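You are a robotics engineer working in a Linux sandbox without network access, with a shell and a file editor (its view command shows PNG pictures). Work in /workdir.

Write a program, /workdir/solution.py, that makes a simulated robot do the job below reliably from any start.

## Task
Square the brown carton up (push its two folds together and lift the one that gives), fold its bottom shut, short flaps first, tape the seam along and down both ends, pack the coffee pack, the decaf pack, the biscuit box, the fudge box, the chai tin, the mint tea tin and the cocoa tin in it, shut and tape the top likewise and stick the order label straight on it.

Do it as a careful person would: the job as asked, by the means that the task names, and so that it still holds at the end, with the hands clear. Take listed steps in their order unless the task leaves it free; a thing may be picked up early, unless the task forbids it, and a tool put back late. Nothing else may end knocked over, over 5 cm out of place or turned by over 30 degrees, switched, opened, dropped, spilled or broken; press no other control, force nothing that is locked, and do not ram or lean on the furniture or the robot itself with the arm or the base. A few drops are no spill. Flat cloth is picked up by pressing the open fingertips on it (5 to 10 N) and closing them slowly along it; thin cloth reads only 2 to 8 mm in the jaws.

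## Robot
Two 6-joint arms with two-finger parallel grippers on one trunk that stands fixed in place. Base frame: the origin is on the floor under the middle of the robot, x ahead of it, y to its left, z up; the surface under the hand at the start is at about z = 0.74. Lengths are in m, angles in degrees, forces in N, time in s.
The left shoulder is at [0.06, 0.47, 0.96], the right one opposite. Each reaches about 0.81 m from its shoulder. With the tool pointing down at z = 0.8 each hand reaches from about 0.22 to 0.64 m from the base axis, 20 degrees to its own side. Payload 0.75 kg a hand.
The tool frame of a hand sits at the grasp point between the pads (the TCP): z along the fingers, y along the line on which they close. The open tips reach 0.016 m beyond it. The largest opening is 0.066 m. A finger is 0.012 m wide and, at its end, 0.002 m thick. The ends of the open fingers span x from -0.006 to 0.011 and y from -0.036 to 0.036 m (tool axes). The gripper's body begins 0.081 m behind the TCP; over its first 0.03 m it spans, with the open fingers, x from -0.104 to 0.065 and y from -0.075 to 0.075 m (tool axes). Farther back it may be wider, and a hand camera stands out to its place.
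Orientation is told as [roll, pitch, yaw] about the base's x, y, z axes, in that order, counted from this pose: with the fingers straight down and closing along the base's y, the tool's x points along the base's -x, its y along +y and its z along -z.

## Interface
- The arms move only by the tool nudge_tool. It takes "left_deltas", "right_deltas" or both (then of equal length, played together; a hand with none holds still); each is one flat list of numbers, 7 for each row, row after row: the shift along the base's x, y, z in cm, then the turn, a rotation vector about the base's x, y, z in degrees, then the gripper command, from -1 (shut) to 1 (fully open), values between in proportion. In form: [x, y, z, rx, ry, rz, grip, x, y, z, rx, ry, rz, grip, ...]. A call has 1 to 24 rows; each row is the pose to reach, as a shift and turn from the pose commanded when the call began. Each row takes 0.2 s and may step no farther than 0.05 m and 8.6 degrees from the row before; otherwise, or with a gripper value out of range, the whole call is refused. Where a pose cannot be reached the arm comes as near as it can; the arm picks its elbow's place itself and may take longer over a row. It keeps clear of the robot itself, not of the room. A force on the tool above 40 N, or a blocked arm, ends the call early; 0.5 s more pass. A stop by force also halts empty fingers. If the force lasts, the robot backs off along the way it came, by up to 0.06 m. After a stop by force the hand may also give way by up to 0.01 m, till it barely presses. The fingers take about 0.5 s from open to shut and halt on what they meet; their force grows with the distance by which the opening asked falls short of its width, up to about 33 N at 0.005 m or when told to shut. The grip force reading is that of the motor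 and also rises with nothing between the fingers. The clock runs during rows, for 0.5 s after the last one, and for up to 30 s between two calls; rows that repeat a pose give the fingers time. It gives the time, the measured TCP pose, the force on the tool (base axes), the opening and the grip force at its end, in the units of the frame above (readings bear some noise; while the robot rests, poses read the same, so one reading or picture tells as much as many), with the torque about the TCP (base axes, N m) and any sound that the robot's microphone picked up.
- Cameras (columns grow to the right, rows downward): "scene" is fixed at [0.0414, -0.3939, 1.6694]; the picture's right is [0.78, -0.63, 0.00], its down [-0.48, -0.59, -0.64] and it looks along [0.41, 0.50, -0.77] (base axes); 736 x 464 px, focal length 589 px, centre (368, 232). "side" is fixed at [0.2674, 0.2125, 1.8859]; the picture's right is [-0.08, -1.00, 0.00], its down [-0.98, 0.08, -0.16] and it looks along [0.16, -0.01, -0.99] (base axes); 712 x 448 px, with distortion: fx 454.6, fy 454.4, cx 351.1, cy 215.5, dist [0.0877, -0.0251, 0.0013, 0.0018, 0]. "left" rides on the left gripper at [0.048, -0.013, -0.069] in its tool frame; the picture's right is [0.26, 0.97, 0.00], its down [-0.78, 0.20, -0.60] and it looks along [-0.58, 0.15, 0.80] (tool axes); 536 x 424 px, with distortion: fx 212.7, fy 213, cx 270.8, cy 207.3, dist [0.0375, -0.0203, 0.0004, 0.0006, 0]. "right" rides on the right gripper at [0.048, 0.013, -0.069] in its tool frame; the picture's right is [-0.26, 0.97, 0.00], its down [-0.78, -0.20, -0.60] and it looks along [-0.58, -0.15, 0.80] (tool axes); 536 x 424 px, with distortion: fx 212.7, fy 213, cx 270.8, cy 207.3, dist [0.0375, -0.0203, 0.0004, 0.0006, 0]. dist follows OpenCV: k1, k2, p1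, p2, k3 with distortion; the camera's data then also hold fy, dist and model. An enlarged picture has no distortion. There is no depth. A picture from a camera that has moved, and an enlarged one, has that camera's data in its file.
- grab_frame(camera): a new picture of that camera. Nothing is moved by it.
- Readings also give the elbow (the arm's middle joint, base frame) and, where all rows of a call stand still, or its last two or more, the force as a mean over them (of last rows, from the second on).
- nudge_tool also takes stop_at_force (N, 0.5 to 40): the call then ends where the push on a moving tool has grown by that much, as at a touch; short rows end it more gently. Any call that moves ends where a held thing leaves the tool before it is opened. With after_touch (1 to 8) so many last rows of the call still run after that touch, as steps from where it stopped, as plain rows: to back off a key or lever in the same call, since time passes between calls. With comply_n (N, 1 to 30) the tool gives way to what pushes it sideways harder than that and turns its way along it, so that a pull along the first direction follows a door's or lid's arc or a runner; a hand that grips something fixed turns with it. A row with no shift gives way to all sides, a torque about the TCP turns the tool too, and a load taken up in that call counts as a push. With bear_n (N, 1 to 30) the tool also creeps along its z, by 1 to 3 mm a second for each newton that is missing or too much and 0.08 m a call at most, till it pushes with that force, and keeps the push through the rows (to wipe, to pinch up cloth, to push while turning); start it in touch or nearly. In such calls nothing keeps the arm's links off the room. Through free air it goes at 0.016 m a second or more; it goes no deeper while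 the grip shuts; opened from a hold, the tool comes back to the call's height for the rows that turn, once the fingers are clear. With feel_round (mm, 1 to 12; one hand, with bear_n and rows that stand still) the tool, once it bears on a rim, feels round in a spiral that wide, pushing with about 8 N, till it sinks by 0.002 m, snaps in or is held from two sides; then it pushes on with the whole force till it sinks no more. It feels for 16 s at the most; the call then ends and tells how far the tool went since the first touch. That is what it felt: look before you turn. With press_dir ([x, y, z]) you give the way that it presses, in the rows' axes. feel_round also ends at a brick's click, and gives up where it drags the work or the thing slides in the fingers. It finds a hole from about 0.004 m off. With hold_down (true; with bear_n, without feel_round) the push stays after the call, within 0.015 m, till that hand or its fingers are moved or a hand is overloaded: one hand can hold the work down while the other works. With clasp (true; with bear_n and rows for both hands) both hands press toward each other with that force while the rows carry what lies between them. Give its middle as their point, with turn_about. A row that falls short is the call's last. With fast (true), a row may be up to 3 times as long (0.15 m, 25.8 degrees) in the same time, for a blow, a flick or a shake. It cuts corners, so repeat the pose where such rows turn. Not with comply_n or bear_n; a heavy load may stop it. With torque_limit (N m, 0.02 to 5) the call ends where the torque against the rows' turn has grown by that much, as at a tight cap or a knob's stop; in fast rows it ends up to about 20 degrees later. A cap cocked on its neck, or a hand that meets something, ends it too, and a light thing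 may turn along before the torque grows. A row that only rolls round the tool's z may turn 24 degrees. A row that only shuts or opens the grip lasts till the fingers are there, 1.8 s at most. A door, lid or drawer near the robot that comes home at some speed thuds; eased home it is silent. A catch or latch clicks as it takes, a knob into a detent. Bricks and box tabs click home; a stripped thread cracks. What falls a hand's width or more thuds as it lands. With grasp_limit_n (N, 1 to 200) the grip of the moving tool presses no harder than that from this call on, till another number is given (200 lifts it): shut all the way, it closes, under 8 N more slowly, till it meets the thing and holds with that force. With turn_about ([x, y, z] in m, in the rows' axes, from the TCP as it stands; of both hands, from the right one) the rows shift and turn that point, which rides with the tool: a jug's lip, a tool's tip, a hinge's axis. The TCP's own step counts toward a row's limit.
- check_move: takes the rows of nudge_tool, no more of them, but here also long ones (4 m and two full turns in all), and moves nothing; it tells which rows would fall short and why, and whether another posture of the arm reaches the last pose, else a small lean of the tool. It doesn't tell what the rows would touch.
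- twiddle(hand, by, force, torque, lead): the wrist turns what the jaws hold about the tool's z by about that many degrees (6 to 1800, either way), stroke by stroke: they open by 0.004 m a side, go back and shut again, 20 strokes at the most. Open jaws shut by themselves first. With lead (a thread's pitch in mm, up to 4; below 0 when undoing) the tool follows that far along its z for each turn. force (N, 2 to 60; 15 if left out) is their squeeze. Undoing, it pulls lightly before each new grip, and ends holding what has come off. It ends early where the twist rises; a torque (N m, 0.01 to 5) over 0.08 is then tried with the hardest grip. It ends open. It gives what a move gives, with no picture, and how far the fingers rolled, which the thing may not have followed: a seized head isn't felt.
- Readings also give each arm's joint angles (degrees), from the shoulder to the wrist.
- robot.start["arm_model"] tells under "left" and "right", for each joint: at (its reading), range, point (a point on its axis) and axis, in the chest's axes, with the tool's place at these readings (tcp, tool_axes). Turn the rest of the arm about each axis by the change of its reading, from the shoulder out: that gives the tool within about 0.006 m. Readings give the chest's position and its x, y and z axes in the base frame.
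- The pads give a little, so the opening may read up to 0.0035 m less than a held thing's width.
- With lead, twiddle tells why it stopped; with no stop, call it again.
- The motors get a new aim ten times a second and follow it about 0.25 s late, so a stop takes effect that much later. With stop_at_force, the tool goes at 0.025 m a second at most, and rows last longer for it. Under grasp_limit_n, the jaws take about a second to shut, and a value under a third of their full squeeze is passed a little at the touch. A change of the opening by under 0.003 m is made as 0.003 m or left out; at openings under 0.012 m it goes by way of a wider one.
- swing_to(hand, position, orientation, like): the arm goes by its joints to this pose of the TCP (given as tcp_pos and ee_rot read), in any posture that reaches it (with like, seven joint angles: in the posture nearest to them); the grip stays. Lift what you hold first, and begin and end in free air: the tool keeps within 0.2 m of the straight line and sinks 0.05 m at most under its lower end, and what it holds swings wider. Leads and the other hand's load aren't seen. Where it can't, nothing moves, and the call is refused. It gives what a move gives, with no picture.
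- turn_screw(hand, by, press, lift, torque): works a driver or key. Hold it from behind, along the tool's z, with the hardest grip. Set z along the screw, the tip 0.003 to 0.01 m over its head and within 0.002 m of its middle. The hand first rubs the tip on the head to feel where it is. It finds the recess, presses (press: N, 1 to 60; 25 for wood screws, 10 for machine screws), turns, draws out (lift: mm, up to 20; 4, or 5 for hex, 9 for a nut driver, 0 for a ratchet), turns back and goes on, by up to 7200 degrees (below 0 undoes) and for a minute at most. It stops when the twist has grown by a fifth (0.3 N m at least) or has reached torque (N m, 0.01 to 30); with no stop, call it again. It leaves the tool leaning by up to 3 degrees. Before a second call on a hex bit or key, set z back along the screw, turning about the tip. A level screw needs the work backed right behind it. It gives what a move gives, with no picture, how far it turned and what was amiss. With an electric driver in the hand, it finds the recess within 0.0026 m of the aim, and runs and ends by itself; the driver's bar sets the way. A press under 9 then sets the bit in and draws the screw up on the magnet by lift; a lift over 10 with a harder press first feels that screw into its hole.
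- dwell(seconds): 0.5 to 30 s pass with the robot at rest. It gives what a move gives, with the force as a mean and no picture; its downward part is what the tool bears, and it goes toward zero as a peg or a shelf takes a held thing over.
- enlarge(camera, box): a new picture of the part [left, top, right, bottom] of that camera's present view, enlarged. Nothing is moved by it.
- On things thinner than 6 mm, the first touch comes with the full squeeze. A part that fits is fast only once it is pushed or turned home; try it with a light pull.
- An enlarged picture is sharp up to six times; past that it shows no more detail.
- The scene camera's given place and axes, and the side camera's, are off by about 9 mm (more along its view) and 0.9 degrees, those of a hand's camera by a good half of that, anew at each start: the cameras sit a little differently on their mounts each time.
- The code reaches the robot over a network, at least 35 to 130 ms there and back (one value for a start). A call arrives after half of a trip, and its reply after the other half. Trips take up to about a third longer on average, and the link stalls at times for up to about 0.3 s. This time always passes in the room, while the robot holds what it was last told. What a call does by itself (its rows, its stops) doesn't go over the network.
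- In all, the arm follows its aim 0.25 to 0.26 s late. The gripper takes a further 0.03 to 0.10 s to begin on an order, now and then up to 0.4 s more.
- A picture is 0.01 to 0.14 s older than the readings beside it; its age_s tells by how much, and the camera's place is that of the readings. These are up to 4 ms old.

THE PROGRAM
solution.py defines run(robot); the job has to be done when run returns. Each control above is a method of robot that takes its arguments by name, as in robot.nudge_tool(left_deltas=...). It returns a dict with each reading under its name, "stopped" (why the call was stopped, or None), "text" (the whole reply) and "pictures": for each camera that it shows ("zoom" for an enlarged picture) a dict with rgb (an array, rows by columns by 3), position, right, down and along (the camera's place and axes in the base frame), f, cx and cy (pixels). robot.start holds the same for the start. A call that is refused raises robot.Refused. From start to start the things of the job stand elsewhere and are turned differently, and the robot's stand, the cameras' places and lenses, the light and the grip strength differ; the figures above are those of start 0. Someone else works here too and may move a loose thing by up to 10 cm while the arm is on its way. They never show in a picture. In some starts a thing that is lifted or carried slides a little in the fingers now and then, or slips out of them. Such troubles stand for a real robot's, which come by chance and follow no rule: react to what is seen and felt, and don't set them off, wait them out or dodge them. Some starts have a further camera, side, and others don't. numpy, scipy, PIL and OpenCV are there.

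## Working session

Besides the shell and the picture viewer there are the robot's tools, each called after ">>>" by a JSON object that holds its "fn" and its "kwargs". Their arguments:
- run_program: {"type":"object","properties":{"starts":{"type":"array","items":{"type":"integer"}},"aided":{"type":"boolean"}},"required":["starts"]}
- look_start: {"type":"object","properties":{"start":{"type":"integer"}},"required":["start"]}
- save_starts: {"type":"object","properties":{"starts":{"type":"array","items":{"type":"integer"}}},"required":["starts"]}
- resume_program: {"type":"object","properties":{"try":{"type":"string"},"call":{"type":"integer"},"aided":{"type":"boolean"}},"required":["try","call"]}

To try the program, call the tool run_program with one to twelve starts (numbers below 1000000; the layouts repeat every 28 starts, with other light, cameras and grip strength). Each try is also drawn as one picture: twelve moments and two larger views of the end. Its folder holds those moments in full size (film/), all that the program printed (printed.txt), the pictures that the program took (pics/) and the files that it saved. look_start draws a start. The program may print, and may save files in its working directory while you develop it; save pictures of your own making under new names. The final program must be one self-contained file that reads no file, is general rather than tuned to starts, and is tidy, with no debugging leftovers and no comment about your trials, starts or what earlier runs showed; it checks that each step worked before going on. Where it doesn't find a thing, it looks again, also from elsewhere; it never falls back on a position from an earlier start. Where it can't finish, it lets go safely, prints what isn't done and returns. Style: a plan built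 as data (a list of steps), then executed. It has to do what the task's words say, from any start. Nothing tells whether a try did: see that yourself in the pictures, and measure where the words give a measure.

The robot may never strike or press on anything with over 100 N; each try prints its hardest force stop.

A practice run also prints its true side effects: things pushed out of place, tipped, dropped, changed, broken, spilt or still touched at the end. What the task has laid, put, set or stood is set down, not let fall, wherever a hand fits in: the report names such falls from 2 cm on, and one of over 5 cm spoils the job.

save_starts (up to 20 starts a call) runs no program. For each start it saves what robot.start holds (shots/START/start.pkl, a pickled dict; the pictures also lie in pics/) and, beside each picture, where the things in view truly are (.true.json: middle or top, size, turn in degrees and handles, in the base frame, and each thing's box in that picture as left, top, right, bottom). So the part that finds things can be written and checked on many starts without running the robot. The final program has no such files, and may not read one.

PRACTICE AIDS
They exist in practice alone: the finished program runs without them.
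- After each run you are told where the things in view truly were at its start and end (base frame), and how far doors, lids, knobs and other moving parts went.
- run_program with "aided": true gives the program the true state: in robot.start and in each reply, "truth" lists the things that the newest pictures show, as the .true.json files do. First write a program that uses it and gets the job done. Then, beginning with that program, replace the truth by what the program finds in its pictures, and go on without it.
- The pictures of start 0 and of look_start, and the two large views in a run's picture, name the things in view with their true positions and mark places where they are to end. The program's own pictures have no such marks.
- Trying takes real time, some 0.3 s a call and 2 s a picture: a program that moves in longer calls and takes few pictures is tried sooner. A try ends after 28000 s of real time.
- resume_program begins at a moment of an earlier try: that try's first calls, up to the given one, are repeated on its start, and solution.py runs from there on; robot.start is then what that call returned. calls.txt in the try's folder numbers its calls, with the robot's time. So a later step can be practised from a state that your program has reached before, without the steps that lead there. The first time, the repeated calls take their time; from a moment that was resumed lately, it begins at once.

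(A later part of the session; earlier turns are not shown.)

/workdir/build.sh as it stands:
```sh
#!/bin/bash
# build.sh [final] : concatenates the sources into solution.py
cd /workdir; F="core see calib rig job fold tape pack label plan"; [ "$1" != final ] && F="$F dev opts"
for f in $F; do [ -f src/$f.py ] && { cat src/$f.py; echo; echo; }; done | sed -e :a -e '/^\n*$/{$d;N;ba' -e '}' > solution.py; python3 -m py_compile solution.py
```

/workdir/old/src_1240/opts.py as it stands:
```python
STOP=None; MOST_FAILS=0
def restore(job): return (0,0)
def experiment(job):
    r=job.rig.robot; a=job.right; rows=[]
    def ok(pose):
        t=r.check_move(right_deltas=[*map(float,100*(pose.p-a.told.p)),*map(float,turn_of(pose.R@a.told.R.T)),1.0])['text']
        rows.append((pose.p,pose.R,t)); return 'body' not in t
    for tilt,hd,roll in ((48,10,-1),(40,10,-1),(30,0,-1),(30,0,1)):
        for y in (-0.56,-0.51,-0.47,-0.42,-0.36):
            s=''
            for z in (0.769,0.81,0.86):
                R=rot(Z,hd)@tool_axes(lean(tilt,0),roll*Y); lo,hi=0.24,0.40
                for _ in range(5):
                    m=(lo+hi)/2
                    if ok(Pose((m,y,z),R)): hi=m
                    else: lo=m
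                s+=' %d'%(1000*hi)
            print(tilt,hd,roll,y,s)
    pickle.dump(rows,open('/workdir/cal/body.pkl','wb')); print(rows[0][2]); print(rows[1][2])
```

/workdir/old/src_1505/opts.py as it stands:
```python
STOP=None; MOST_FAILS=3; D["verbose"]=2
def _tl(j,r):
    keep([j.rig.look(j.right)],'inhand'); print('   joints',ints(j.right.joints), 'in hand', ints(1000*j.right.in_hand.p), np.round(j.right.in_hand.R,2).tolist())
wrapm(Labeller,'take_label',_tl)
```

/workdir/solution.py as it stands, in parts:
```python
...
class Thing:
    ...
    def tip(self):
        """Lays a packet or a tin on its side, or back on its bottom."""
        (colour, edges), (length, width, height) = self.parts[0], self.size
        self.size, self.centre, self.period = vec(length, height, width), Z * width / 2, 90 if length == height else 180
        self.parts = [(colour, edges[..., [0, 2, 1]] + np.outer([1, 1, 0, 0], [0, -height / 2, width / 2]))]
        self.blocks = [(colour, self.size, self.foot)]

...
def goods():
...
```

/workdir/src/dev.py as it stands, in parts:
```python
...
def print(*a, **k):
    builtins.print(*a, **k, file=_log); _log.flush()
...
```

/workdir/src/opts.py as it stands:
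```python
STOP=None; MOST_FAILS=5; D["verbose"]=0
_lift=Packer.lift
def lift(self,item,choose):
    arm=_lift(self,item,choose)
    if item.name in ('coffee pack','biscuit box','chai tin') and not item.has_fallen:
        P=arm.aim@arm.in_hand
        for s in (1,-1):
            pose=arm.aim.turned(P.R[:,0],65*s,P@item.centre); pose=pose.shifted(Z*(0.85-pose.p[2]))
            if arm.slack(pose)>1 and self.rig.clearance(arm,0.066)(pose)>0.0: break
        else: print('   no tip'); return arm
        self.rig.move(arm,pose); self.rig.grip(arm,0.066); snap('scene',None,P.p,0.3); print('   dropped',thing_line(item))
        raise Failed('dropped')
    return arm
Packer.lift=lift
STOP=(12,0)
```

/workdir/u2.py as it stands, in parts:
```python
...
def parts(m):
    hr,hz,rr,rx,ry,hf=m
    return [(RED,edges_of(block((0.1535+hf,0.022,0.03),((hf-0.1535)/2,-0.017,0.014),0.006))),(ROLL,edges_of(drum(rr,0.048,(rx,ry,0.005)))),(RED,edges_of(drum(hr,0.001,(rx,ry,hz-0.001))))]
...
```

```bash
cd /workdir; sed -n 1690,2110p solution.py
```

```text
SLOTS = {"coffee pack": (-0.055, 0.058), "decaf pack": (0.055, 0.058), "biscuit box": (-0.045, -0.058), "fudge box": (0.06, -0.058),
         "chai tin": (0.063, -0.003), "mint tea tin": (0.005, -0.003), "cocoa tin": (-0.06, -0.003)}


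def way_down(pose):
    """The poses by which a hand comes to a good."""
    return [pose.back(0.08).shifted(0.025 * Z), pose.back(0.022).shifted(0.015 * Z), pose]


def pushed_round(item, end, side, angle):
    """A good's pose once a push on a long side, near an end, has turned it so far."""
    pivot = -end * X * (0.27 * norm(item.size[:2])) ** 2 / (item.size[0] / 2 - 0.011)
    return item.pose.turned(Z, -end * side * angle, item.pose @ pivot)


def way_round(item, end, side, angle, axes):
    """The poses by which shut fingers with these axes push a good round."""
    def hand(share, off=0.0, up=0.0):
        pose = pushed_round(item, end, side, angle * share)
        off += 0.006 + max(0.0, 0.014 * side * pose.R[:, 1] @ axes[:, 2] / -axes[2, 2])
        return fingertip(pose @ (item.size * vec(end / 2, side / 2, 1) + vec(-0.011 * end, side * off, up - 0.014)), axes)
    return [hand(0, 0.01, 0.03).back(0.06), hand(0, 0.01, 0.025), hand(0, 0.01), *map(hand, np.linspace(0, 1, 5)), hand(1, 0.008, 0.02).back(0.05)]


def way_along(item, shift, axes):
    """The poses by which shut fingers with these axes draw a good along by its top."""
    hand = lambda share, up=0.0: fingertip(item.pose @ (Z * (item.size[2] + 0.002 + up)) + share * shift, axes)
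    return [hand(0, 0.03).back(0.05), hand(0, 0.03), hand(0, 0.012), *map(hand, (0, 0, 0.5, 1)), hand(1, 0.03).back(0.03)]


def way_in(arm, top, item, grasp):
    """The best way of a good from above the carton into its slot, with its score; goods along a wall go in tilted."""
    (x, y), options = SLOTS[item.name], []
    row = round(y / 0.06)
    for yaw, tilt, dx in product((0, 180), (20, 24, 26, 28) if row else (0,), (0, -0.008, 0.008)):
        slot = Pose((x + dx, y, FLOOR + 0.003), rot(Z, yaw)).turned(X, row * tilt, vec(0, y - row * item.size[1] / 2, FLOOR + 0.003))
        hull = slot @ grasp @ HAND_HULL
        gaps = (vec(LENGTH, WIDTH) / 2 - np.abs(hull[:, :2])).min(1) + 0.005 * (HAND_HULL[:, 2] < -0.1)  # what comes later only brushes the flaps aside
        fit = gaps[hull[:, 2] < FLAP + 0.012].min()
        if fit > 0.005:
            low = top @ slot @ grasp
            above = [low.shifted(0.22 * Z).turned(np.cross(low.p - arm.shoulder, Z), turn) for turn in (0, 10, 20, 30)]
            way = [next((pose for pose in above if arm.slack(pose) > 5), above[-1]), low.shifted(0.11 * Z), low]
            options.append((less(ease(arm, way, enough=6), abs(dx) / 0.01 - dx * np.sign(x) / 0.02 + tilt / 15 - min(fit, 0.014) / 0.0015), way))
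    return max((option for option in options if option[0] is not None), key=lambda option: option[0], default=None)


def packing_carton():
    """The carton as it is to stand for packing."""
    carton = Carton()
    carton.lying = False
    carton.arrange(np.r_[SPOT, PACKING_YAW, 90, np.full(4, 90), np.zeros(4)])
    return carton


class Packer(Taper):
    """Moves the goods."""

    def picks(self, item, blocks, pose=None):
        """The free ways to take a good by its long sides: (score, (arm, the good's turn that the grasp is told in, grasp))."""
        spare = 0.4 * (item.size[0] - item.size[1])
        for arm in self.arms:
            room = self.rig.clearance(arm, 0.064, blocks)
            for along, tilt, yaw in product({0.0, -spare, spare}, (0, -12, 12, -24, 24, -33, 33, -41, 41, -48, 48), range(0, 360, item.period)):
                turn, grasp = Pose(R=rot(Z, yaw)), fingertip(vec(along, 0, item.size[2] - 0.018), tool_axes(lean(tilt, 0), Y))
                way = way_down((pose or item.pose) @ turn @ grasp)
                score = ease(arm, way[::-1]) and room(way[0]) > 0.01 and ease(arm, way[:0:-1], room, 8)
                if score:
                    yield score - abs(along) / 0.01 - 2 * (tilt / 30) ** 2, (arm, turn, grasp)

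    def nudges(self, item, blocks):
        """The free ways to draw or turn a good on the table, best so that it can then be gripped: (score, (arm, way, force, its pose then))."""
        arm = min(self.arms, key=lambda arm: norm(item.pose.p - arm.shoulder))
        room, out = self.rig.clearance(arm, 0, blocks), math.degrees(math.atan2(*(item.pose.p - arm.shoulder)[1::-1]))
        shifts = [-length * heading(out + aside) for length, aside in product((0.05, 0.09, 0.13), (0, 30, -30, 55, -55))]
        moves = [(item.pose.shifted(shift), partial(way_along, item, shift), 2 * unit(shift) - 4 * Z, norm(shift) / 0.05) for shift in shifts]
        moves += [(pushed_round(item, *manner), partial(way_round, item, *manner), np.zeros(3), 3 + manner[2] / 30)
                  for manner in product((1, -1), (1, -1), (25, 40, 55, 70))]
        for pose, way_for, force, cost in moves:
            gap = gap_to(blocks[1:], np.vstack([item.pose.toward(pose, share) @ item.balls[:, :3] for share in (0.5, 0.75, 1)]))
            then = sorted(score for score, _ in self.picks(item, blocks, pose)) if gap > 0.03 else []
            gain = then[-1] + min(len(then), 12) / 2 if then else -60 * norm(pose.p - arm.shoulder)
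            for tilt, roll in product((15, 25, 33, 41), (1, -1)) if then or (gap > 0.03 and force.any()) else []:
                way = way_for(tool_axes(lean(tilt, out), roll * heading(out + 90)))
                score = ease(arm, way) and ease(arm, way, room, 6)
                if score:
                    yield score + gain + min(gap, 0.06) / 0.005 - tilt / 8 - cost, (arm, way, force, pose)

    def plan_packing(self, item, carton):
        """The best pick that takes a good straight into a carton, if there is one."""
        best = (-np.inf, None)
        for score, (arm, turn, grasp) in sorted(self.picks(item, self.obstacles(item, self.carton) + carton.bulk()), key=lambda pick: -pick[0]):
            way = score + 16 > best[0] and way_in(arm, carton.top, item, grasp)
            if way and score + way[0] > best[0]:
                best = (score + way[0], (arm, turn, grasp))
        return best[1]

    def lift(self, item, choose):
        """Takes a good up by the pick that `choose` gives; gives the arm that has it."""
        rig = self.rig

        def plan():
            arm, turn, grasp = pick = choose()
            self.stand_back(rig.other(arm))
            return {arm: way_down(item.pose @ turn @ grasp)[:2]}, pick

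        arm, turn, grasp = self.approach(item, plan)
        way = way_down(item.pose @ turn @ grasp)
        rig.move(arm, way[1], way[2], speed=0.08)
        if not -0.008 < rig.grip(arm, 0, hold=9, grasp_limit_n=12) - item.size[1] < 0.007:
            raise Failed("the %s isn't between the fingers" % item.name)
        item.on_table = False
        arm.carry(item, grasp.inv())
        rig.push(arm, way[1], way[0], speed=0.1)
        return arm

    def nudge(self, item):
        """Draws or turns a good with a fingertip to where it can be gripped."""
        rig = self.rig

        def plan():
            arm, way, force, pose = best_of(self.nudges(item, self.obstacles(item)), "reach the " + item.name)
            self.stand_back(rig.other(arm))
            return {arm: way[:2]}, (arm, [item.pose.inv() @ hand for hand in way], force, pose)

        arm, way, force, pose = self.approach(item, plan)
        way = [item.pose @ hand for hand in way]
        rig.grip(arm, 0, grasp_limit_n=200)
        rig.move(arm, way[1], way[2], speed=0.06)
        rig.push(arm, *way[3:], load=[force * Z] + [force] * (len(way) - 5) + [np.zeros(3)], speed=0.04)
        item.arrange(place_of(pose))
        self.find(item)

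    def spare_place(self, arm, busy):
        """The hand's way to a free place, outside some circles, from where the good that it holds can be packed."""
        item, carton, blocks = arm.holds, self.carton, self.obstacles()[1:]
        room, came_from = self.rig.clearance(arm, 0.066, blocks), item.state
        busy = busy + [(SPOT, WORK_RADIUS + 0.06)] + [(carton.state[:2] + (0, y), 0.13) for y in (-0.3, 0.17) if carton.lying]
        spots = [vec(x, y, TABLE) for x in np.arange(0.29, 0.63, 0.025) for y in np.arange(-0.45, 0.56, 0.025)
                 if all(norm(at - (x, y)) > radius for at, radius in busy)]
        cost = lambda spot: (norm(spot[:2] - came_from[:2]) - 5 * min(gap_to(blocks, [spot]), 0.09)
                             + 3 * max(0.55, min(norm((spot - other.shoulder)[:2]) for other in self.arms)))
        for spot in sorted(spots, key=cost)[:80]:
            for yaw in range(0, 360, 30):
                item.arrange([*spot[:2], yaw])
                way = way_down(item.pose @ arm.in_hand.inv())
                free = gap_to(blocks, item.pose @ item.balls[:, :3]) > 0.045 and ease(arm, way[::-1])
                if free and (ease(arm, way, room) or 0) > 7 and self.plan_packing(item, packing_carton()):
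                    return way
        raise Failed("there is no place for the " + item.name)

    def put_aside(self, arm, *busy):
        way = self.spare_place(arm, list(busy))
        self.rig.travel({arm: way[:2]})
        self.rig.settle(arm)
        self.set_down(arm, way[2], 0.066)
        self.rig.move(arm, way[1], way[0], speed=0.12)

    def can_move(self, item, blocks):
        return any(self.picks(item, blocks)) or any(self.nudges(item, blocks))

    def fetch(self, item):
        """Brings a good to where it is out of the way and easier to pack from, or else the neighbour that hems it in."""
        busy = []
        if not self.can_move(item, self.obstacles(item)):
            busy.append((item.state[:2], 0.25))
            near = sorted((other for other in self.goods.values() if other is not item and other.on_table and other.gap(item.state) < 0.2
                           and self.can_move(other, self.obstacles(other))), key=lambda other: other.gap(item.state))
            item = next((other for other in near if self.can_move(item, self.obstacles(item, other))), (near + [item])[0])
        if any(self.picks(item, self.obstacles(item))):
            self.put_aside(self.lift(item, lambda: best_of(self.picks(item, self.obstacles(item)), "take the " + item.name)), *busy)
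        else:
            self.nudge(item)

    def in_the_way(self):
        """The goods that lie where the carton is to be worked on, or that no hand could get at once it stands there."""
        blocks = ROOM + packing_carton().bulk()
        return [item for item in self.goods.values() if item.gap(SPOT) < WORK_RADIUS or not self.can_move(item, blocks)]

    def make_room(self):
        for item in self.in_the_way():
            for _ in range(3):
                if item in self.in_the_way():
                    self.fetch(item)

    def has_room(self):
        return not self.in_the_way()

    def lower(self, arm, above, low):
        """Lowers a good into the carton in short steps, and a little aside if it or the hand meets something; gives where to let go."""
        x, y = np.round(np.array(SLOTS[arm.holds.name]) / 0.06)
        for aside in ((0, 0, 0), (-x, -y or 1, 0), (-x, -2 * y or -1, 0)):
            shift = 0.006 * self.carton.top.R @ aside
            self.rig.move(arm, above.shifted(shift), speed=0.12)
            self.rig.settle(arm)
            for height in (0.08, 0.06, 0.04, 0.02):
                self.rig.move(arm, low.shifted(shift + height * Z), speed=0.1)
                if arm.pose.p[2] - arm.aim.p[2] > 0.007:
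                    self.rig.push(arm, arm.aim)
                if arm.pose.p[2] - arm.aim.p[2] > 0.007:
                    break
            else:
                return low.shifted(shift)
        if arm.pose.p[2] - low.p[2] > 0.04:
            raise Failed("the %s doesn't go down into the carton" % arm.holds.name)
        return arm.aim

    def pack(self, name):
        rig, item, carton = self.rig, self.goods[name], self.carton

        def choose():
            for _ in range(4):
                pick = self.plan_packing(item, carton)
                if pick:
                    return pick
                self.fetch(item)
            raise Failed("there is no way to pack the " + name)

        arm = self.lift(item, choose)
        way = way_in(arm, carton.top, item, arm.in_hand.inv())[1]
        rig.travel({arm: way[:1]})
        if not self.confirm(carton, [rig.look(rig.other(arm))]):
            raise Failed("the carton has moved")
        low = self.lower(arm, *way[1:])
        upright = (low @ arm.in_hand).R[:, 2]
        self.set_down(arm, low, 0.066 if upright[2] < 0.99 else item.size[1] + 0.008)
        item.on_table = False
        rig.push(arm, low.shifted(0.022 * upright), way[1], way[0], speed=0.12)

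    def sees_inside(self, item):
        """Looks down into the carton for a good."""
        floor = self.carton.top @ Pose(FLOOR * Z)
        for arm in self.arms:
            for x, y, z in ((0, 0.01, 0.34), (-0.05, 0.04, 0.33), (0.03, 0.07, 0.33)):
                pose = self.rig.vantage(arm, floor.p, [floor.p + vec(x, y * arm.side, z)])
                if pose:
                    self.rig.travel({arm: [pose, pose]}, grip=1)
                    views = [self.rig.look(arm)]
                    for area in (around(floor @ (*SLOTS[item.name], 0), 0.02), around(floor.p, 0.11)):
                        place, fit = search(views, item, area)
                        if fit > 0.4 and np.all(np.abs(floor.inv() @ vec(*place[:2], TABLE))[:2] < (LENGTH / 2 - 0.01, WIDTH / 2 - 0.01)):
                            return True
            self.stand_back(arm)
        return False

    def is_packed(self, name):
        """Looks for a good where it was left, in the carton or on the table, and if it isn't seen there, in the other place."""
        item = self.goods[name]
        here, there = (self.seek, self.sees_inside) if item.on_table else (self.sees_inside, self.seek)
        if not here(item) and there(item):
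            item.on_table = not item.on_table
        return not item.on_table


# ---------------------------------------------------------------- the job: the label

LABEL_PLACE = Pose((0, -0.043, BOARD / 2))  # on the carton's top, beside the seam
LABEL_BEND = vec(-0.019, 0, 0)  # where the label bends when its free end is raised


class Labeller(Packer):
    """Takes the label from its feeder and sticks it on."""

    def take_label(self):
        """Pinches the label's free end, bending it up, and peels the label off its feeder."""
        rig, right, label = self.rig, self.right, self.label
        sheet = lambda: label.pose @ Pose(label.size[2] * Z)
        beside = lambda frame, grip, *way: [frame @ Pose((x, 0, z)) @ grip for x, z in way]
        coming, leaving = [(-0.08, 0.05), (-0.04, -0.012), (-0.004, -0.012)], [(-0.02, 0.004), (-0.07, 0.045), (-0.09, 0.105)]

        def plan():
            room, options = rig.clearance(right, 0.03, self.obstacles(label)), []
            for tilt, skew, roll in product((30, 35, 42), (10, -10, 20, -20, 30, -30), (1, -1)):
                grip = Pose(LABEL_BEND, rot(Y, tilt)) @ fingertip(-0.022 * X, rot(Z, skew) @ tool_axes(X, roll * Z))
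                scores = [ease(right, beside(sheet(), grip, *coming, *leaving), room),
                          ease(right, beside(self.carton.top @ LABEL_PLACE, grip, (0.024, 0.1), (0, 0), (-0.06, 0.04)))]
                options.append((less(all(scores) and sum(scores) or None, abs(tilt - 35) / 3 + abs(skew) / 10), grip))
            grip = best_of(options, "take the label")
            return {right: beside(sheet(), grip, coming[0])}, grip

        self.stand_back(self.left)
        grip = self.approach(label, plan)
        rig.move(right, right.aim, right.aim, *beside(sheet(), grip, coming[1]), grip=jaws(0.03), speed=0.1, grasp_limit_n=200)
        rig.settle(right)
        rig.move(right, *beside(sheet(), grip, coming[2]), speed=0.05)
        rig.settle(right)
        rig.push(right, sheet() @ grip, grip=-1, hold=3)
        right.carry(label, (Pose(label.size[2] * Z) @ grip).inv())
        rig.push(right, *beside(sheet(), grip, *leaving))

    def has_label(self):
        """Whether the hand has pinched the label and the feeder shows it no more."""
        known = self.label.state
        if refine([self.rig.look(self.right)], self.label) > 0.7:
            self.right.carry()
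        self.label.arrange(known)
        return self.right.holds is self.label

    def finger_on_label(self, x, z=0.0):
        return self.carton.top @ LABEL_PLACE @ fingertip(vec(x, 0, z), tool_axes(lean(52, -80), -X))

    def lay_label(self):
        """Lays the hanging label down from its far end, and holds it with one finger while the other hand lets go."""
        rig, left, right, finger = self.rig, self.left, self.right, self.finger_on_label
        if not right.holds:
            return
        grip = Pose(-self.label.size[2] * Z) @ right.in_hand.inv()
        hand = lambda *way: [self.carton.top @ LABEL_PLACE @ Pose((x, 0, z)) @ grip for x, z in way]
        rig.travel({right: hand((0.024, 0.11))}, speed=0.15, spin=30)
        if not self.confirm(self.carton, [rig.look(left)]):
            self.watch(left)
        rig.move(right, *hand((0.024, 0.077)), speed=0.1)
        rig.settle(right)
        rig.push(right, *hand((0.024, 0.052), (0.008, 0.027), (-0.001, 0.007)))
        right.carry()
        rig.travel({left: [finger(0.03, 0.05), finger(0.03, 0.015)]}, grip=-1)
        rig.settle(left)
        rig.push(left, finger(0.03), load=-8 * Z)
        rig.grip(right, 0.01, hold=2)
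        rig.push(right, *hand((-0.016, 0.007), (-0.034, 0.009), (-0.064, 0.04)))
        rig.move(left, finger(0.03, 0.03))

    def smooth_label(self):
        rig, left, finger = self.rig, self.left, self.finger_on_label
        self.stand_back(self.right)
        rig.travel({left: [finger(0.045, 0.03), finger(0.045, 0.015)]}, grip=-1)
        rig.push(left, finger(0.045), finger(0.0), finger(-0.045), load=-8 * Z)
        rig.move(left, finger(-0.045, 0.05))

    def is_labelled(self):
        """Whether the label lies flat and straight on the carton's top."""
        self.stand_back(*self.arms)
        views, top = [self.rig.look(arm) for arm in self.arms], self.carton.top @ Pose(Z * BOARD / 2)
        stuck = order_label(top.p[2] - TABLE)
        if not self.pick_out(stuck, views, around(top.p, 0.1)):
            return False
        return abs(wrap(stuck.state[2] - self.carton.state[2], 90)) < 6


# ---------------------------------------------------------------- the plan


class Job(Labeller):
    def let_go(self):
        """Draws the hands back from whatever they are at, and sets down what they still hold."""
        rig = self.rig
        for arm in self.arms:
            if arm.holds and arm.holds is not self.label and rig.grip(arm, 0, hold=9) < 0.01:
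                arm.holds.on_table, arm.holds.has_fallen = True, arm.holds is not self.gun
                arm.carry()
            if not arm.holds:
                rig.grip(arm, max(0.04, arm.opening), grasp_limit_n=200)
            room, pose = rig.clearance(arm, arm.opening), arm.aim
            ways = [[pose.back(0.05).shifted(0.03 * Z)], [pose.shifted(0.06 * Z)], [pose.back(0.04)], [pose.shifted(0.1 * Z), pose.shifted(0.2 * Z)],
                    [pose.shifted(0.025 * X + 0.01 * Z), pose.shifted(0.03 * X + 0.08 * Z)]]
            way = max((way for way in ways if ease(arm, way)), default=[pose],
                      key=lambda way: min(room(way[-1]), 0.02) + min(room(pose.toward(way[0], 0.5)), 0.01))
            rig.move(arm, *way, speed=0.1)
        for arm in self.arms:
            if arm.holds in self.goods.values():
                self.put_aside(arm)
        if not self.gun.on_table:
            self.put_gun()

    def recover(self):
        self.let_go()
        if self.carton.pose:
            self.watch()


SHUT_AND_TAPE = [(Job.fold_long,), (Job.take_gun,), (Job.tape,), (Job.put_gun,)]
# stages: what is to be done, the steps that do it, and the check that tells whether it is
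PLAN = [
    ("find the things", [(Job.survey,)], (Job.are_found,)),
    ("make room for the carton", [(Job.make_room,)], (Job.has_room,)),
    ("square the carton up", [(Job.square,)], (Job.is_square,)),
    ("stand it up", [(Job.stand_up,)], (Job.is_standing,)),
    ("fold the bottom's short flaps", [(Job.shift, 90, 0.02), (Job.fold_short, 150, (45, 0))], (Job.are_folded, SHORT, 70)),
    ("shut and tape the bottom", [(Job.shift, -18, 0.02), *SHUT_AND_TAPE], (Job.is_taped,)),
    ("turn the carton over", [(Job.turn_over,)], (Job.is_open_side_up,)),
    *[("pack the " + name, [(Job.watch,), (Job.shift, PACKING_YAW, 0.003), (Job.pack, name)], (Job.is_packed, name)) for name in SLOTS],
    ("fold the top's short flaps", [(Job.watch,), (Job.shift, -68, 0.003), (Job.fold_short, 122, (32, 8))], (Job.are_folded, SHORT, 55)),
    ("fold a long flap over them", [(Job.trap_short,)], (Job.are_folded, LONG[:1], 25)),
    ("shut and tape the top", [(Job.shift, -18, 0.003), *SHUT_AND_TAPE], (Job.is_taped,)),
    ("take the label", [(Job.take_label,)], (Job.has_label,)),
    ("stick it on", [(Job.lay_label,), (Job.smooth_label,)], (Job.is_labelled,)),
]
TRIES = 4


def do_stage(job, name, steps, check):
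    """Does a stage's steps till its check is passed; after a mishap, the check tells whether they are still needed."""
    call = lambda step, *arguments: step(job, *arguments)
    for job.attempt in range(TRIES):
        try:
            if job.attempt:
                job.recover()
                if call(*check):
                    return True
            for step in steps:
                call(*step)
            if call(*check):
                return True
            print("%s: it didn't work" % name)
        except Exception as trouble:
            print("%s: %s" % (name, trouble))
    return False


def run(robot):
    job = Job(robot)
    for done, stage in enumerate(PLAN):
        if not do_stage(job, *stage):
            print("Not done: " + "; ".join(name for name, _, _ in PLAN[done:]))
            try:
                job.let_go()
            except Exception as trouble:
                print("letting go: %s" % trouble)
            return
    print("Done.")
```

```bash
cd /workdir; cp -r src old/src_1650; echo 'STOP=None; MOST_FAILS=3; D["verbose"]=0' > src/opts.py; ./build.sh final; cp solution.py old/final_v1.py
cat > /tmp/t.py <<'E'
import sys; sys.path.insert(0,'/workdir')
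from solution import *
for it in goods():
    e0=it.parts[0][1].copy(); s0=it.size.copy(); p0=it.period
    it.tip(); e=it.parts[0][1]
    pts=np.vstack([e[:,0],e[:,1]])
    c=pts.mean(0)
    out=min(((e[:,0]-c)*e[:,2]).sum(1).min(),((e[:,0]-c)*e[:,3]).sum(1).min())
    print(it.name,it.size,it.period,pts.min(0).round(4),pts.max(0).round(4),'outward',out>0,end=' ')
    it.tip(); print('back',np.abs(it.parts[0][1]-e0).max()<1e-9,np.allclose(s0,it.size),p0==it.period)
E
./py /tmp/t.py; grep -n -i -E "debug|todo|trial|start [0-9]|truth|open\(|pickle|imwrite" solution.py
```

```text
coffee pack [0.095 0.034 0.048] 180 [-0.0475 -0.017   0.    ] [0.0475 0.017  0.048 ] outward True back True True True
decaf pack [0.095 0.034 0.048] 180 [-0.0475 -0.017   0.    ] [0.0475 0.017  0.048 ] outward True back True True True
biscuit box [0.1   0.03  0.045] 180 [-0.05  -0.015  0.   ] [0.05  0.015 0.045] outward True back True True True
fudge box [0.075 0.028 0.045] 180 [-0.0375 -0.014   0.    ] [0.0375 0.014  0.045 ] outward True back True True True
chai tin [0.048 0.036 0.048] 180 [-0.0237 -0.018   0.0003] [0.0237 0.0178 0.0477] outward True back True True True
mint tea tin [0.048 0.036 0.048] 180 [-0.0237 -0.018   0.0003] [0.0237 0.0178 0.0477] outward True back True True True
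cocoa tin [0.048 0.036 0.048] 180 [-0.0237 -0.018   0.0003] [0.0237 0.0178 0.0477] outward True back True True True
669:                best, state = max([(best, state)] + [(score(trial), trial) for trial in (state + step, state - step)], key=lambda t: t[0])
```

>>> {"fn": "run_program", "kwargs": {"starts": [14,15,16,17,18], "aided": false}}

```text
start 14: the program ran to its end; ended at 980 s after 616 calls; force stops 0; side effects: none; picture: runs/182_start14/film.png
truly, at the start (base frame, m): brown carton middle [0.4, 0.065, 0.742], turned -90.0 degrees; coffee pack middle [0.358, 0.385, 0.757], turned -163.0 degrees; brown carton inside top [0.355, 0.065, 0.828], turned -90.0 degrees; decaf pack middle [0.623, 0.361, 0.757], turned -174.0 degrees; biscuit box middle [0.333, 0.485, 0.755], turned -90.0 degrees; fudge box middle [0.575, 0.464, 0.754], turned 37.0 degrees; chai tin middle [0.458, 0.279, 0.758], turned 102.0 degrees; mint tea tin middle [0.474, 0.482, 0.758], turned 23.0 degrees; cocoa tin middle [0.364, 0.285, 0.758], turned -137.0 degrees; order label middle [0.645, -0.32, 0.815], turned -90.0 degrees; brown carton front bottom flap middle [0.306, 0.065, 0.742], turned to 0.0 degrees (shut 90.0, open 0.0); brown carton left bottom flap middle [0.31, 0.1, 0.749], turned to 0.0 degrees (shut 90.0, open 0.0); brown carton back bottom flap middle [0.306, -0.105, 0.752], turned to 0.0 degrees (shut 90.0, open 0.0); brown carton left wall middle [0.4, 0.1, 0.749], turned to 2.0 degrees (shut 90.0, open 0.0); brown carton right bottom flap middle [0.31, -0.14, 0.745], turned to -0.0 degrees (shut 90.0, open 0.0); brown carton back wall middle [0.4, -0.105, 0.752], turned to 178.0 degrees (shut 90.0, open 0.0)
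truly, at the end (base frame, m): brown carton middle [0.418, 0.028, 0.792], turned -20.0 degrees; coffee pack middle [0.366, 0.018, 0.764], turned 160.0 degrees; decaf pack middle [0.463, -0.015, 0.764], turned 160.0 degrees; biscuit box middle [0.323, -0.096, 0.762], turned -19.0 degrees; fudge box middle [0.425, -0.133, 0.761], turned -20.0 degrees; chai tin middle [0.446, -0.076, 0.765], turned 70.0 degrees; mint tea tin middle [0.392, -0.058, 0.761], turned -111.0 degrees; cocoa tin middle [0.344, -0.039, 0.765], turned -109.0 degrees; order label middle [0.372, -0.096, 0.845], turned -110.0 degrees; brown carton back top flap middle [0.379, -0.097, 0.843], turned to 90.2 degrees (shut 90.0, open 0.0); brown carton front top flap middle [0.404, -0.013, 0.843], turned to 90.2 degrees (shut 90.0, open 0.0); red tape gun middle [0.413, -0.38, 0.769], turned 7.0 degrees; brown carton back wall middle [0.365, -0.137, 0.792], turned to 91.7 degrees (shut 90.0, open 0.0); brown carton right top flap middle [0.465, -0.082, 0.839], turned to 90.0 degrees (shut 90.0, open 0.0); brown carton left top flap middle [0.318, -0.027, 0.839], turned to 90.0 degrees (shut 90.0, open 0.0); brown carton left wall middle [0.277, -0.014, 0.792], turned to 88.3 degrees (shut 90.0, open 0.0)
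truly, parts that move: brown carton front bottom flap turns from 90 (shut) to 0 (open) degrees: 0 at the start, 0 to 90.4 on the way, 90 at the end; brown carton left bottom flap turns from 90 (shut) to 0 (open) degrees: 0 at the start, 0 to 153.7 on the way, 89.7 at the end; brown carton back bottom flap turns from 90 (shut) to 0 (open) degrees: 0 at the start, 0 to 90.4 on the way, 90 at the end; brown carton left wall turns from 90 (shut) to 0 (open) degrees: 2 at the start, 2 to 135 on the way, 88.3 at the end; brown carton right bottom flap turns from 90 (shut) to 0 (open) degrees: -0 at the start, -0 to 152.4 on the way, 89.7 at the end; brown carton back wall turns from 90 (shut) to 0 (open) degrees: 178 at the start, 45 to 178 on the way, 91.7 at the end; brown carton back top flap turns from 90 (shut) to 0 (open) degrees: 0 at the start, -0.4 to 90.3 on the way, 90.2 at the end; brown carton front top flap turns from 90 (shut) to 0 (open) degrees: 0 at the start, 0 to 90.3 on the way, 90.2 at the end
Done.

start 15: the program ran to its end; ended at 1005 s after 664 calls; force stops 0; side effects: none; picture: runs/182_start15/film.png
truly, at the start (base frame, m): brown carton middle [0.45, -0.085, 0.742], turned -90.0 degrees; coffee pack middle [0.476, 0.26, 0.757], turned -89.0 degrees; brown carton inside top [0.405, -0.085, 0.828], turned -90.0 degrees; decaf pack middle [0.485, 0.09, 0.757], turned -34.0 degrees; biscuit box middle [0.371, 0.337, 0.755], turned 103.0 degrees; fudge box middle [0.645, -0.138, 0.754], turned -174.0 degrees; chai tin middle [0.369, 0.115, 0.758], turned 56.0 degrees; mint tea tin middle [0.301, 0.243, 0.758], turned -176.0 degrees; cocoa tin middle [0.601, 0.315, 0.758], turned -2.0 degrees; order label middle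 [0.695, -0.47, 0.815], turned -90.0 degrees; brown carton left bottom flap middle [0.36, -0.05, 0.749], turned to 0.0 degrees (shut 90.0, open 0.0); brown carton front bottom flap middle [0.356, -0.085, 0.742], turned to 0.0 degrees (shut 90.0, open 0.0); brown carton left wall middle [0.45, -0.05, 0.749], turned to 2.0 degrees (shut 90.0, open 0.0); brown carton back bottom flap middle [0.356, -0.255, 0.752], turned to 0.0 degrees (shut 90.0, open 0.0); brown carton back wall middle [0.45, -0.255, 0.752], turned to 178.0 degrees (shut 90.0, open 0.0); brown carton left top flap middle [0.54, -0.05, 0.749], turned to 0.0 degrees (shut 90.0, open 0.0)
truly, at the end (base frame, m): brown carton middle [0.418, 0.027, 0.792], turned -20.0 degrees; coffee pack middle [0.367, 0.017, 0.764], turned -19.0 degrees; brown carton inside top [0.388, -0.054, 0.748], turned -20.0 degrees; decaf pack middle [0.465, -0.021, 0.764], turned 162.0 degrees; biscuit box middle [0.324, -0.097, 0.762], turned 160.0 degrees; fudge box middle [0.431, -0.132, 0.761], turned 162.0 degrees; chai tin middle [0.447, -0.08, 0.765], turned 70.0 degrees; mint tea tin middle [0.391, -0.06, 0.761], turned 159.0 degrees; cocoa tin middle [0.341, -0.04, 0.765], turned -21.0 degrees; order label middle [0.373, -0.096, 0.845], turned -110.0 degrees; brown carton back top flap middle [0.376, -0.096, 0.843], turned to 90.2 degrees (shut 90.0, open 0.0); brown carton front top flap middle [0.403, -0.013, 0.843], turned to 90.2 degrees (shut 90.0, open 0.0); brown carton left top flap middle [0.316, -0.027, 0.839], turned to 90.0 degrees (shut 90.0, open 0.0); brown carton back wall middle [0.361, -0.137, 0.792], turned to 91.1 degrees (shut 90.0, open 0.0); brown carton right top flap middle [0.463, -0.083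, 0.839], turned to 90.0 degrees (shut 90.0, open 0.0); brown carton left wall middle [0.275, -0.012, 0.792], turned to 88.9 degrees (shut 90.0, open 0.0)
truly, parts that move: brown carton left bottom flap turns from 90 (shut) to 0 (open) degrees: 0 at the start, 0 to 154.6 on the way, 89.7 at the end; brown carton front bottom flap turns from 90 (shut) to 0 (open) degrees: 0 at the start, -0.4 to 90.5 on the way, 90 at the end; brown carton left wall turns from 90 (shut) to 0 (open) degrees: 2 at the start, 2 to 135 on the way, 88.9 at the end; brown carton back bottom flap turns from 90 (shut) to 0 (open) degrees: 0 at the start, -0.4 to 90.5 on the way, 90 at the end; brown carton back wall turns from 90 (shut) to 0 (open) degrees: 178 at the start, 45 to 178 on the way, 91.1 at the end; brown carton left top flap turns from 90 (shut) to 0 (open) degrees: 0 at the start, 0 to 129.4 on the way, 90 at the end; brown carton front top flap turns from 90 (shut) to 0 (open) degrees: 0 at the start, 0 to 90.3 on the way, 90.2 at the end; brown carton back top flap turns from 90 (shut) to 0 (open) degrees: 0 at the start, -1.6 to 90.3 on the way, 90.2 at the end
Done.

start 16: the program ran to its end; ended at 1027 s after 677 calls; force stops 0; side effects: none; picture: runs/182_start16/film.png
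truly, at the start (base frame, m): brown carton middle [0.416, 0.036, 0.742], turned -107.0 degrees; coffee pack middle [0.285, 0.236, 0.757], turned -83.0 degrees; brown carton inside top [0.373, 0.048, 0.828], turned -107.0 degrees; decaf pack middle [0.424, 0.29, 0.757], turned -80.0 degrees; biscuit box middle [0.545, 0.32, 0.755], turned -78.0 degrees; fudge box middle [0.629, 0.26, 0.754], turned -112.0 degrees; chai tin middle [0.674, 0.392, 0.758], turned -52.0 degrees; mint tea tin middle [0.437, 0.467, 0.758], turned 137.0 degrees; cocoa tin middle [0.34, 0.361, 0.758], turned -106.0 degrees; order label middle [0.643, -0.274, 0.815], turned -90.0 degrees; brown carton back bottom flap middle [0.277, -0.1, 0.752], turned to 0.0 degrees (shut 90.0, open 0.0); brown carton front bottom flap middle [0.326, 0.063, 0.742], turned to 0.0 degrees (shut 90.0, open 0.0); brown carton left bottom flap middle [0.34, 0.095, 0.749], turned to 0.0 degrees (shut 90.0, open 0.0); brown carton right bottom flap middle [0.271, -0.135, 0.745], turned to -0.0 degrees (shut 90.0, open 0.0); brown carton back wall middle [0.367, -0.127, 0.752], turned to 178.0 degrees (shut 90.0, open 0.0); brown carton left wall middle [0.426, 0.069, 0.749], turned to 2.0 degrees (shut 90.0, open 0.0)
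truly, at the end (base frame, m): brown carton middle [0.422, 0.026, 0.792], turned -21.0 degrees; coffee pack middle [0.368, 0.016, 0.764], turned 162.0 degrees; brown carton inside top [0.39, -0.055, 0.748], turned -21.0 degrees; decaf pack middle [0.464, -0.022, 0.764], turned -22.0 degrees; biscuit box middle [0.324, -0.095, 0.762], turned -22.0 degrees; fudge box middle [0.431, -0.129, 0.761], turned 157.0 degrees; chai tin middle [0.455, -0.086, 0.765], turned -22.0 degrees; mint tea tin middle [0.398, -0.062, 0.761], turned 159.0 degrees; cocoa tin middle [0.345, -0.04, 0.765], turned -112.0 degrees; order label middle [0.371, -0.094, 0.845], turned -111.0 degrees; brown carton back top flap middle [0.38, -0.098, 0.843], turned to 90.2 degrees (shut 90.0, open 0.0); brown carton front top flap middle [0.406, -0.014, 0.843], turned to 90.2 degrees (shut 90.0, open 0.0); red tape gun middle [0.414, -0.38, 0.769], turned 6.0 degrees; brown carton right top flap middle [0.466, -0.086, 0.839], turned to 90.0 degrees (shut 90.0, open 0.0); brown carton back wall middle [0.365, -0.138, 0.792], turned to 92.1 degrees (shut 90.0, open 0.0); brown carton left top flap middle [0.32, -0.026, 0.839], turned to 90.0 degrees (shut 90.0, open 0.0)
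truly, parts that move: brown carton back bottom flap turns from 90 (shut) to 0 (open) degrees: 0 at the start, -0.9 to 90.4 on the way, 90 at the end; brown carton front bottom flap turns from 90 (shut) to 0 (open) degrees: 0 at the start, -0.8 to 90.4 on the way, 90 at the end; brown carton left bottom flap turns from 90 (shut) to 0 (open) degrees: 0 at the start, 0 to 154.3 on the way, 89.7 at the end; brown carton right bottom flap turns from 90 (shut) to 0 (open) degrees: -0 at the start, -0 to 152 on the way, 89.7 at the end; brown carton back wall turns from 90 (shut) to 0 (open) degrees: 178 at the start, 45 to 178 on the way, 92.1 at the end; brown carton left wall turns from 90 (shut) to 0 (open) degrees: 2 at the start, 2 to 135 on the way, 87.9 at the end; brown carton front top flap turns from 90 (shut) to 0 (open) degrees: 0 at the start, -0.1 to 90.3 on the way, 90.2 at the end; brown carton left top flap turns from 90 (shut) to 0 (open) degrees: 0 at the start, 0 to 129.5 on the way, 90 at the end
pack the biscuit box: stopped in row 5 (left hand): the held thing left the tool; the commanded pose is now the measured one
Done.

start 17: the program ran to its end; ended at 985 s after 664 calls; force stops 1, the hardest at 40 N; side effects: none; picture: runs/182_start17/film.png
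truly, at the start (base frame, m): brown carton middle [0.465, 0.018, 0.742], turned -97.0 degrees; coffee pack middle [0.453, 0.272, 0.757], turned 76.0 degrees; brown carton inside top [0.421, 0.024, 0.828], turned -97.0 degrees; decaf pack middle [0.375, 0.28, 0.757], turned -92.0 degrees; biscuit box middle [0.468, 0.446, 0.755], turned -116.0 degrees; fudge box middle [0.6, 0.182, 0.754], turned -137.0 degrees; chai tin middle [0.289, 0.38, 0.758], turned 25.0 degrees; mint tea tin middle [0.359, 0.489, 0.758], turned -50.0 degrees; cocoa tin middle [0.582, 0.404, 0.758], turned -174.0 degrees; order label middle [0.645, -0.32, 0.815], turned -90.0 degrees; brown carton back bottom flap middle [0.35, -0.138, 0.752], turned to 0.0 degrees (shut 90.0, open 0.0); brown carton front bottom flap middle [0.372, 0.03, 0.742], turned to 0.0 degrees (shut 90.0, open 0.0); brown carton left bottom flap middle [0.38, 0.065, 0.749], turned to 0.0 degrees (shut 90.0, open 0.0); brown carton back wall middle [0.443, -0.15, 0.752], turned to 178.0 degrees (shut 90.0, open 0.0); brown carton left wall middle [0.47, 0.053, 0.749], turned to 2.0 degrees (shut 90.0, open 0.0); brown carton back top flap middle [0.536, -0.163, 0.752], turned to 0.0 degrees (shut 90.0, open 0.0)
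truly, at the end (base frame, m): brown carton middle [0.43, 0.023, 0.792], turned -19.0 degrees; coffee pack middle [0.368, 0.013, 0.764], turned -14.0 degrees; decaf pack middle [0.468, -0.017, 0.764], turned -19.0 degrees; biscuit box middle [0.34, -0.103, 0.762], turned 161.0 degrees; fudge box middle [0.439, -0.138, 0.761], turned 161.0 degrees; chai tin middle [0.463, -0.083, 0.765], turned -110.0 degrees; mint tea tin middle [0.409, -0.064, 0.761], turned -20.0 degrees; cocoa tin middle [0.356, -0.047, 0.765], turned 162.0 degrees; order label middle [0.384, -0.099, 0.845], turned -110.0 degrees; brown carton back top flap middle [0.393, -0.102, 0.843], turned to 90.2 degrees (shut 90.0, open 0.0); brown carton front top flap middle [0.416, -0.018, 0.843], turned to 90.2 degrees (shut 90.0, open 0.0); red tape gun middle [0.412, -0.382, 0.769], turned 6.0 degrees; brown carton right top flap middle [0.478, -0.087, 0.839], turned to 90.0 degrees (shut 90.0, open 0.0); brown carton back wall middle [0.379, -0.143, 0.792], turned to 92.1 degrees (shut 90.0, open 0.0); brown carton left top flap middle [0.331, -0.032, 0.839], turned to 90.0 degrees (shut 90.0, open 0.0); brown carton left wall middle [0.289, -0.02, 0.792], turned to 87.9 degrees (shut 90.0, open 0.0)
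truly, parts that move: brown carton back bottom flap turns from 90 (shut) to 0 (open) degrees: 0 at the start, -0.8 to 90.3 on the way, 90 at the end; brown carton front bottom flap turns from 90 (shut) to 0 (open) degrees: 0 at the start, -0.6 to 90.4 on the way, 90 at the end; brown carton left bottom flap turns from 90 (shut) to 0 (open) degrees: 0 at the start, 0 to 154.7 on the way, 89.7 at the end; brown carton back wall turns from 90 (shut) to 0 (open) degrees: 178 at the start, 45 to 178 on the way, 92.1 at the end; brown carton left wall turns from 90 (shut) to 0 (open) degrees: 2 at the start, 2 to 135 on the way, 87.9 at the end; brown carton back top flap turns from 90 (shut) to 0 (open) degrees: 0 at the start, -0.2 to 90.3 on the way, 90.2 at the end; brown carton front top flap turns from 90 (shut) to 0 (open) degrees: 0 at the start, -0.8 to 90.3 on the way, 90.2 at the end; brown carton left top flap turns from 90 (shut) to 0 (open) degrees: 0 at the start, 0 to 129.5 on the way, 90 at the end
pack the chai tin: there is no way to reach the chai tin
Done.

start 18: the program ran to its end; ended at 1057 s after 682 calls; force stops 2, the hardest at 40 N; side effects: none; picture: runs/182_start18/film.png
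truly, at the start (base frame, m): brown carton middle [0.418, -0.034, 0.742], turned -79.0 degrees; coffee pack middle [0.285, 0.147, 0.757], turned 89.0 degrees; brown carton inside top [0.374, -0.043, 0.828], turned -79.0 degrees; decaf pack middle [0.39, 0.184, 0.757], turned -79.0 degrees; biscuit box middle [0.471, 0.26, 0.755], turned 81.0 degrees; fudge box middle [0.604, 0.096, 0.754], turned 144.0 degrees; chai tin middle [0.384, 0.355, 0.758], turned -137.0 degrees; mint tea tin middle [0.649, 0.235, 0.758], turned -156.0 degrees; cocoa tin middle [0.554, 0.424, 0.758], turned -26.0 degrees; order label middle [0.747, -0.357, 0.815], turned -70.0 degrees; brown carton left bottom flap middle [0.323, -0.017, 0.749], turned to 0.0 degrees (shut 90.0, open 0.0); brown carton front bottom flap middle [0.326, -0.052, 0.742], turned to 0.0 degrees (shut 90.0, open 0.0); brown carton left wall middle [0.411, 0.001, 0.749], turned to 2.0 degrees (shut 90.0, open 0.0); brown carton back bottom flap middle [0.36, -0.219, 0.752], turned to 0.0 degrees (shut 90.0, open 0.0); brown carton back wall middle [0.452, -0.2, 0.752], turned to 178.0 degrees (shut 90.0, open 0.0); brown carton left top flap middle [0.499, 0.018, 0.749], turned to 0.0 degrees (shut 90.0, open 0.0)
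truly, at the end (base frame, m): brown carton middle [0.425, 0.034, 0.792], turned -20.0 degrees; coffee pack middle [0.367, 0.026, 0.764], turned -20.0 degrees; brown carton inside top [0.396, -0.047, 0.748], turned -20.0 degrees; biscuit box middle [0.329, -0.089, 0.762], turned -20.0 degrees; fudge box middle [0.429, -0.125, 0.761], turned 161.0 degrees; chai tin middle [0.454, -0.071, 0.765], turned 160.0 degrees; mint tea tin middle [0.399, -0.053, 0.761], turned 160.0 degrees; cocoa tin middle [0.347, -0.033, 0.765], turned -20.0 degrees; order label middle [0.382, -0.087, 0.845], turned -110.0 degrees; brown carton back top flap middle [0.383, -0.089, 0.843], turned to 90.2 degrees (shut 90.0, open 0.0); brown carton front top flap middle [0.411, -0.007, 0.843], turned to 90.2 degrees (shut 90.0, open 0.0); brown carton left top flap middle [0.323, -0.02, 0.839], turned to 90.0 degrees (shut 90.0, open 0.0); brown carton back wall middle [0.368, -0.13, 0.792], turned to 90.9 degrees (shut 90.0, open 0.0); brown carton right top flap middle [0.47, -0.075, 0.839], turned to 90.0 degrees (shut 90.0, open 0.0); brown carton left wall middle [0.282, -0.006, 0.792], turned to 89.1 degrees (shut 90.0, open 0.0); brown carton right wall middle [0.511, -0.09, 0.792], turned to 89.1 degrees (shut 90.0, open 0.0)
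truly, parts that move: brown carton left bottom flap turns from 90 (shut) to 0 (open) degrees: 0 at the start, 0 to 154.1 on the way, 89.7 at the end; brown carton front bottom flap turns from 90 (shut) to 0 (open) degrees: 0 at the start, 0 to 90.4 on the way, 90 at the end; brown carton left wall turns from 90 (shut) to 0 (open) degrees: 2 at the start, 2 to 135 on the way, 89.1 at the end; brown carton back bottom flap turns from 90 (shut) to 0 (open) degrees: 0 at the start, -0.4 to 90.5 on the way, 90 at the end; brown carton back wall turns from 90 (shut) to 0 (open) degrees: 178 at the start, 45 to 178 on the way, 90.9 at the end; brown carton left top flap turns from 90 (shut) to 0 (open) degrees: 0 at the start, 0 to 129.4 on the way, 90 at the end; brown carton front top flap turns from 90 (shut) to 0 (open) degrees: 0 at the start, 0 to 90.3 on the way, 90.2 at the end; brown carton back top flap turns from 90 (shut) to 0 (open) degrees: 0 at the start, -0.6 to 90.3 on the way, 90.2 at the end
pack the biscuit box: stopped in row 5 (left hand): the held thing left the tool; the commanded pose is now the measured one
shut and tape the top: stopped in row 17 (right hand): the held thing left the tool; the commanded pose is now the measured one
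Done.
```

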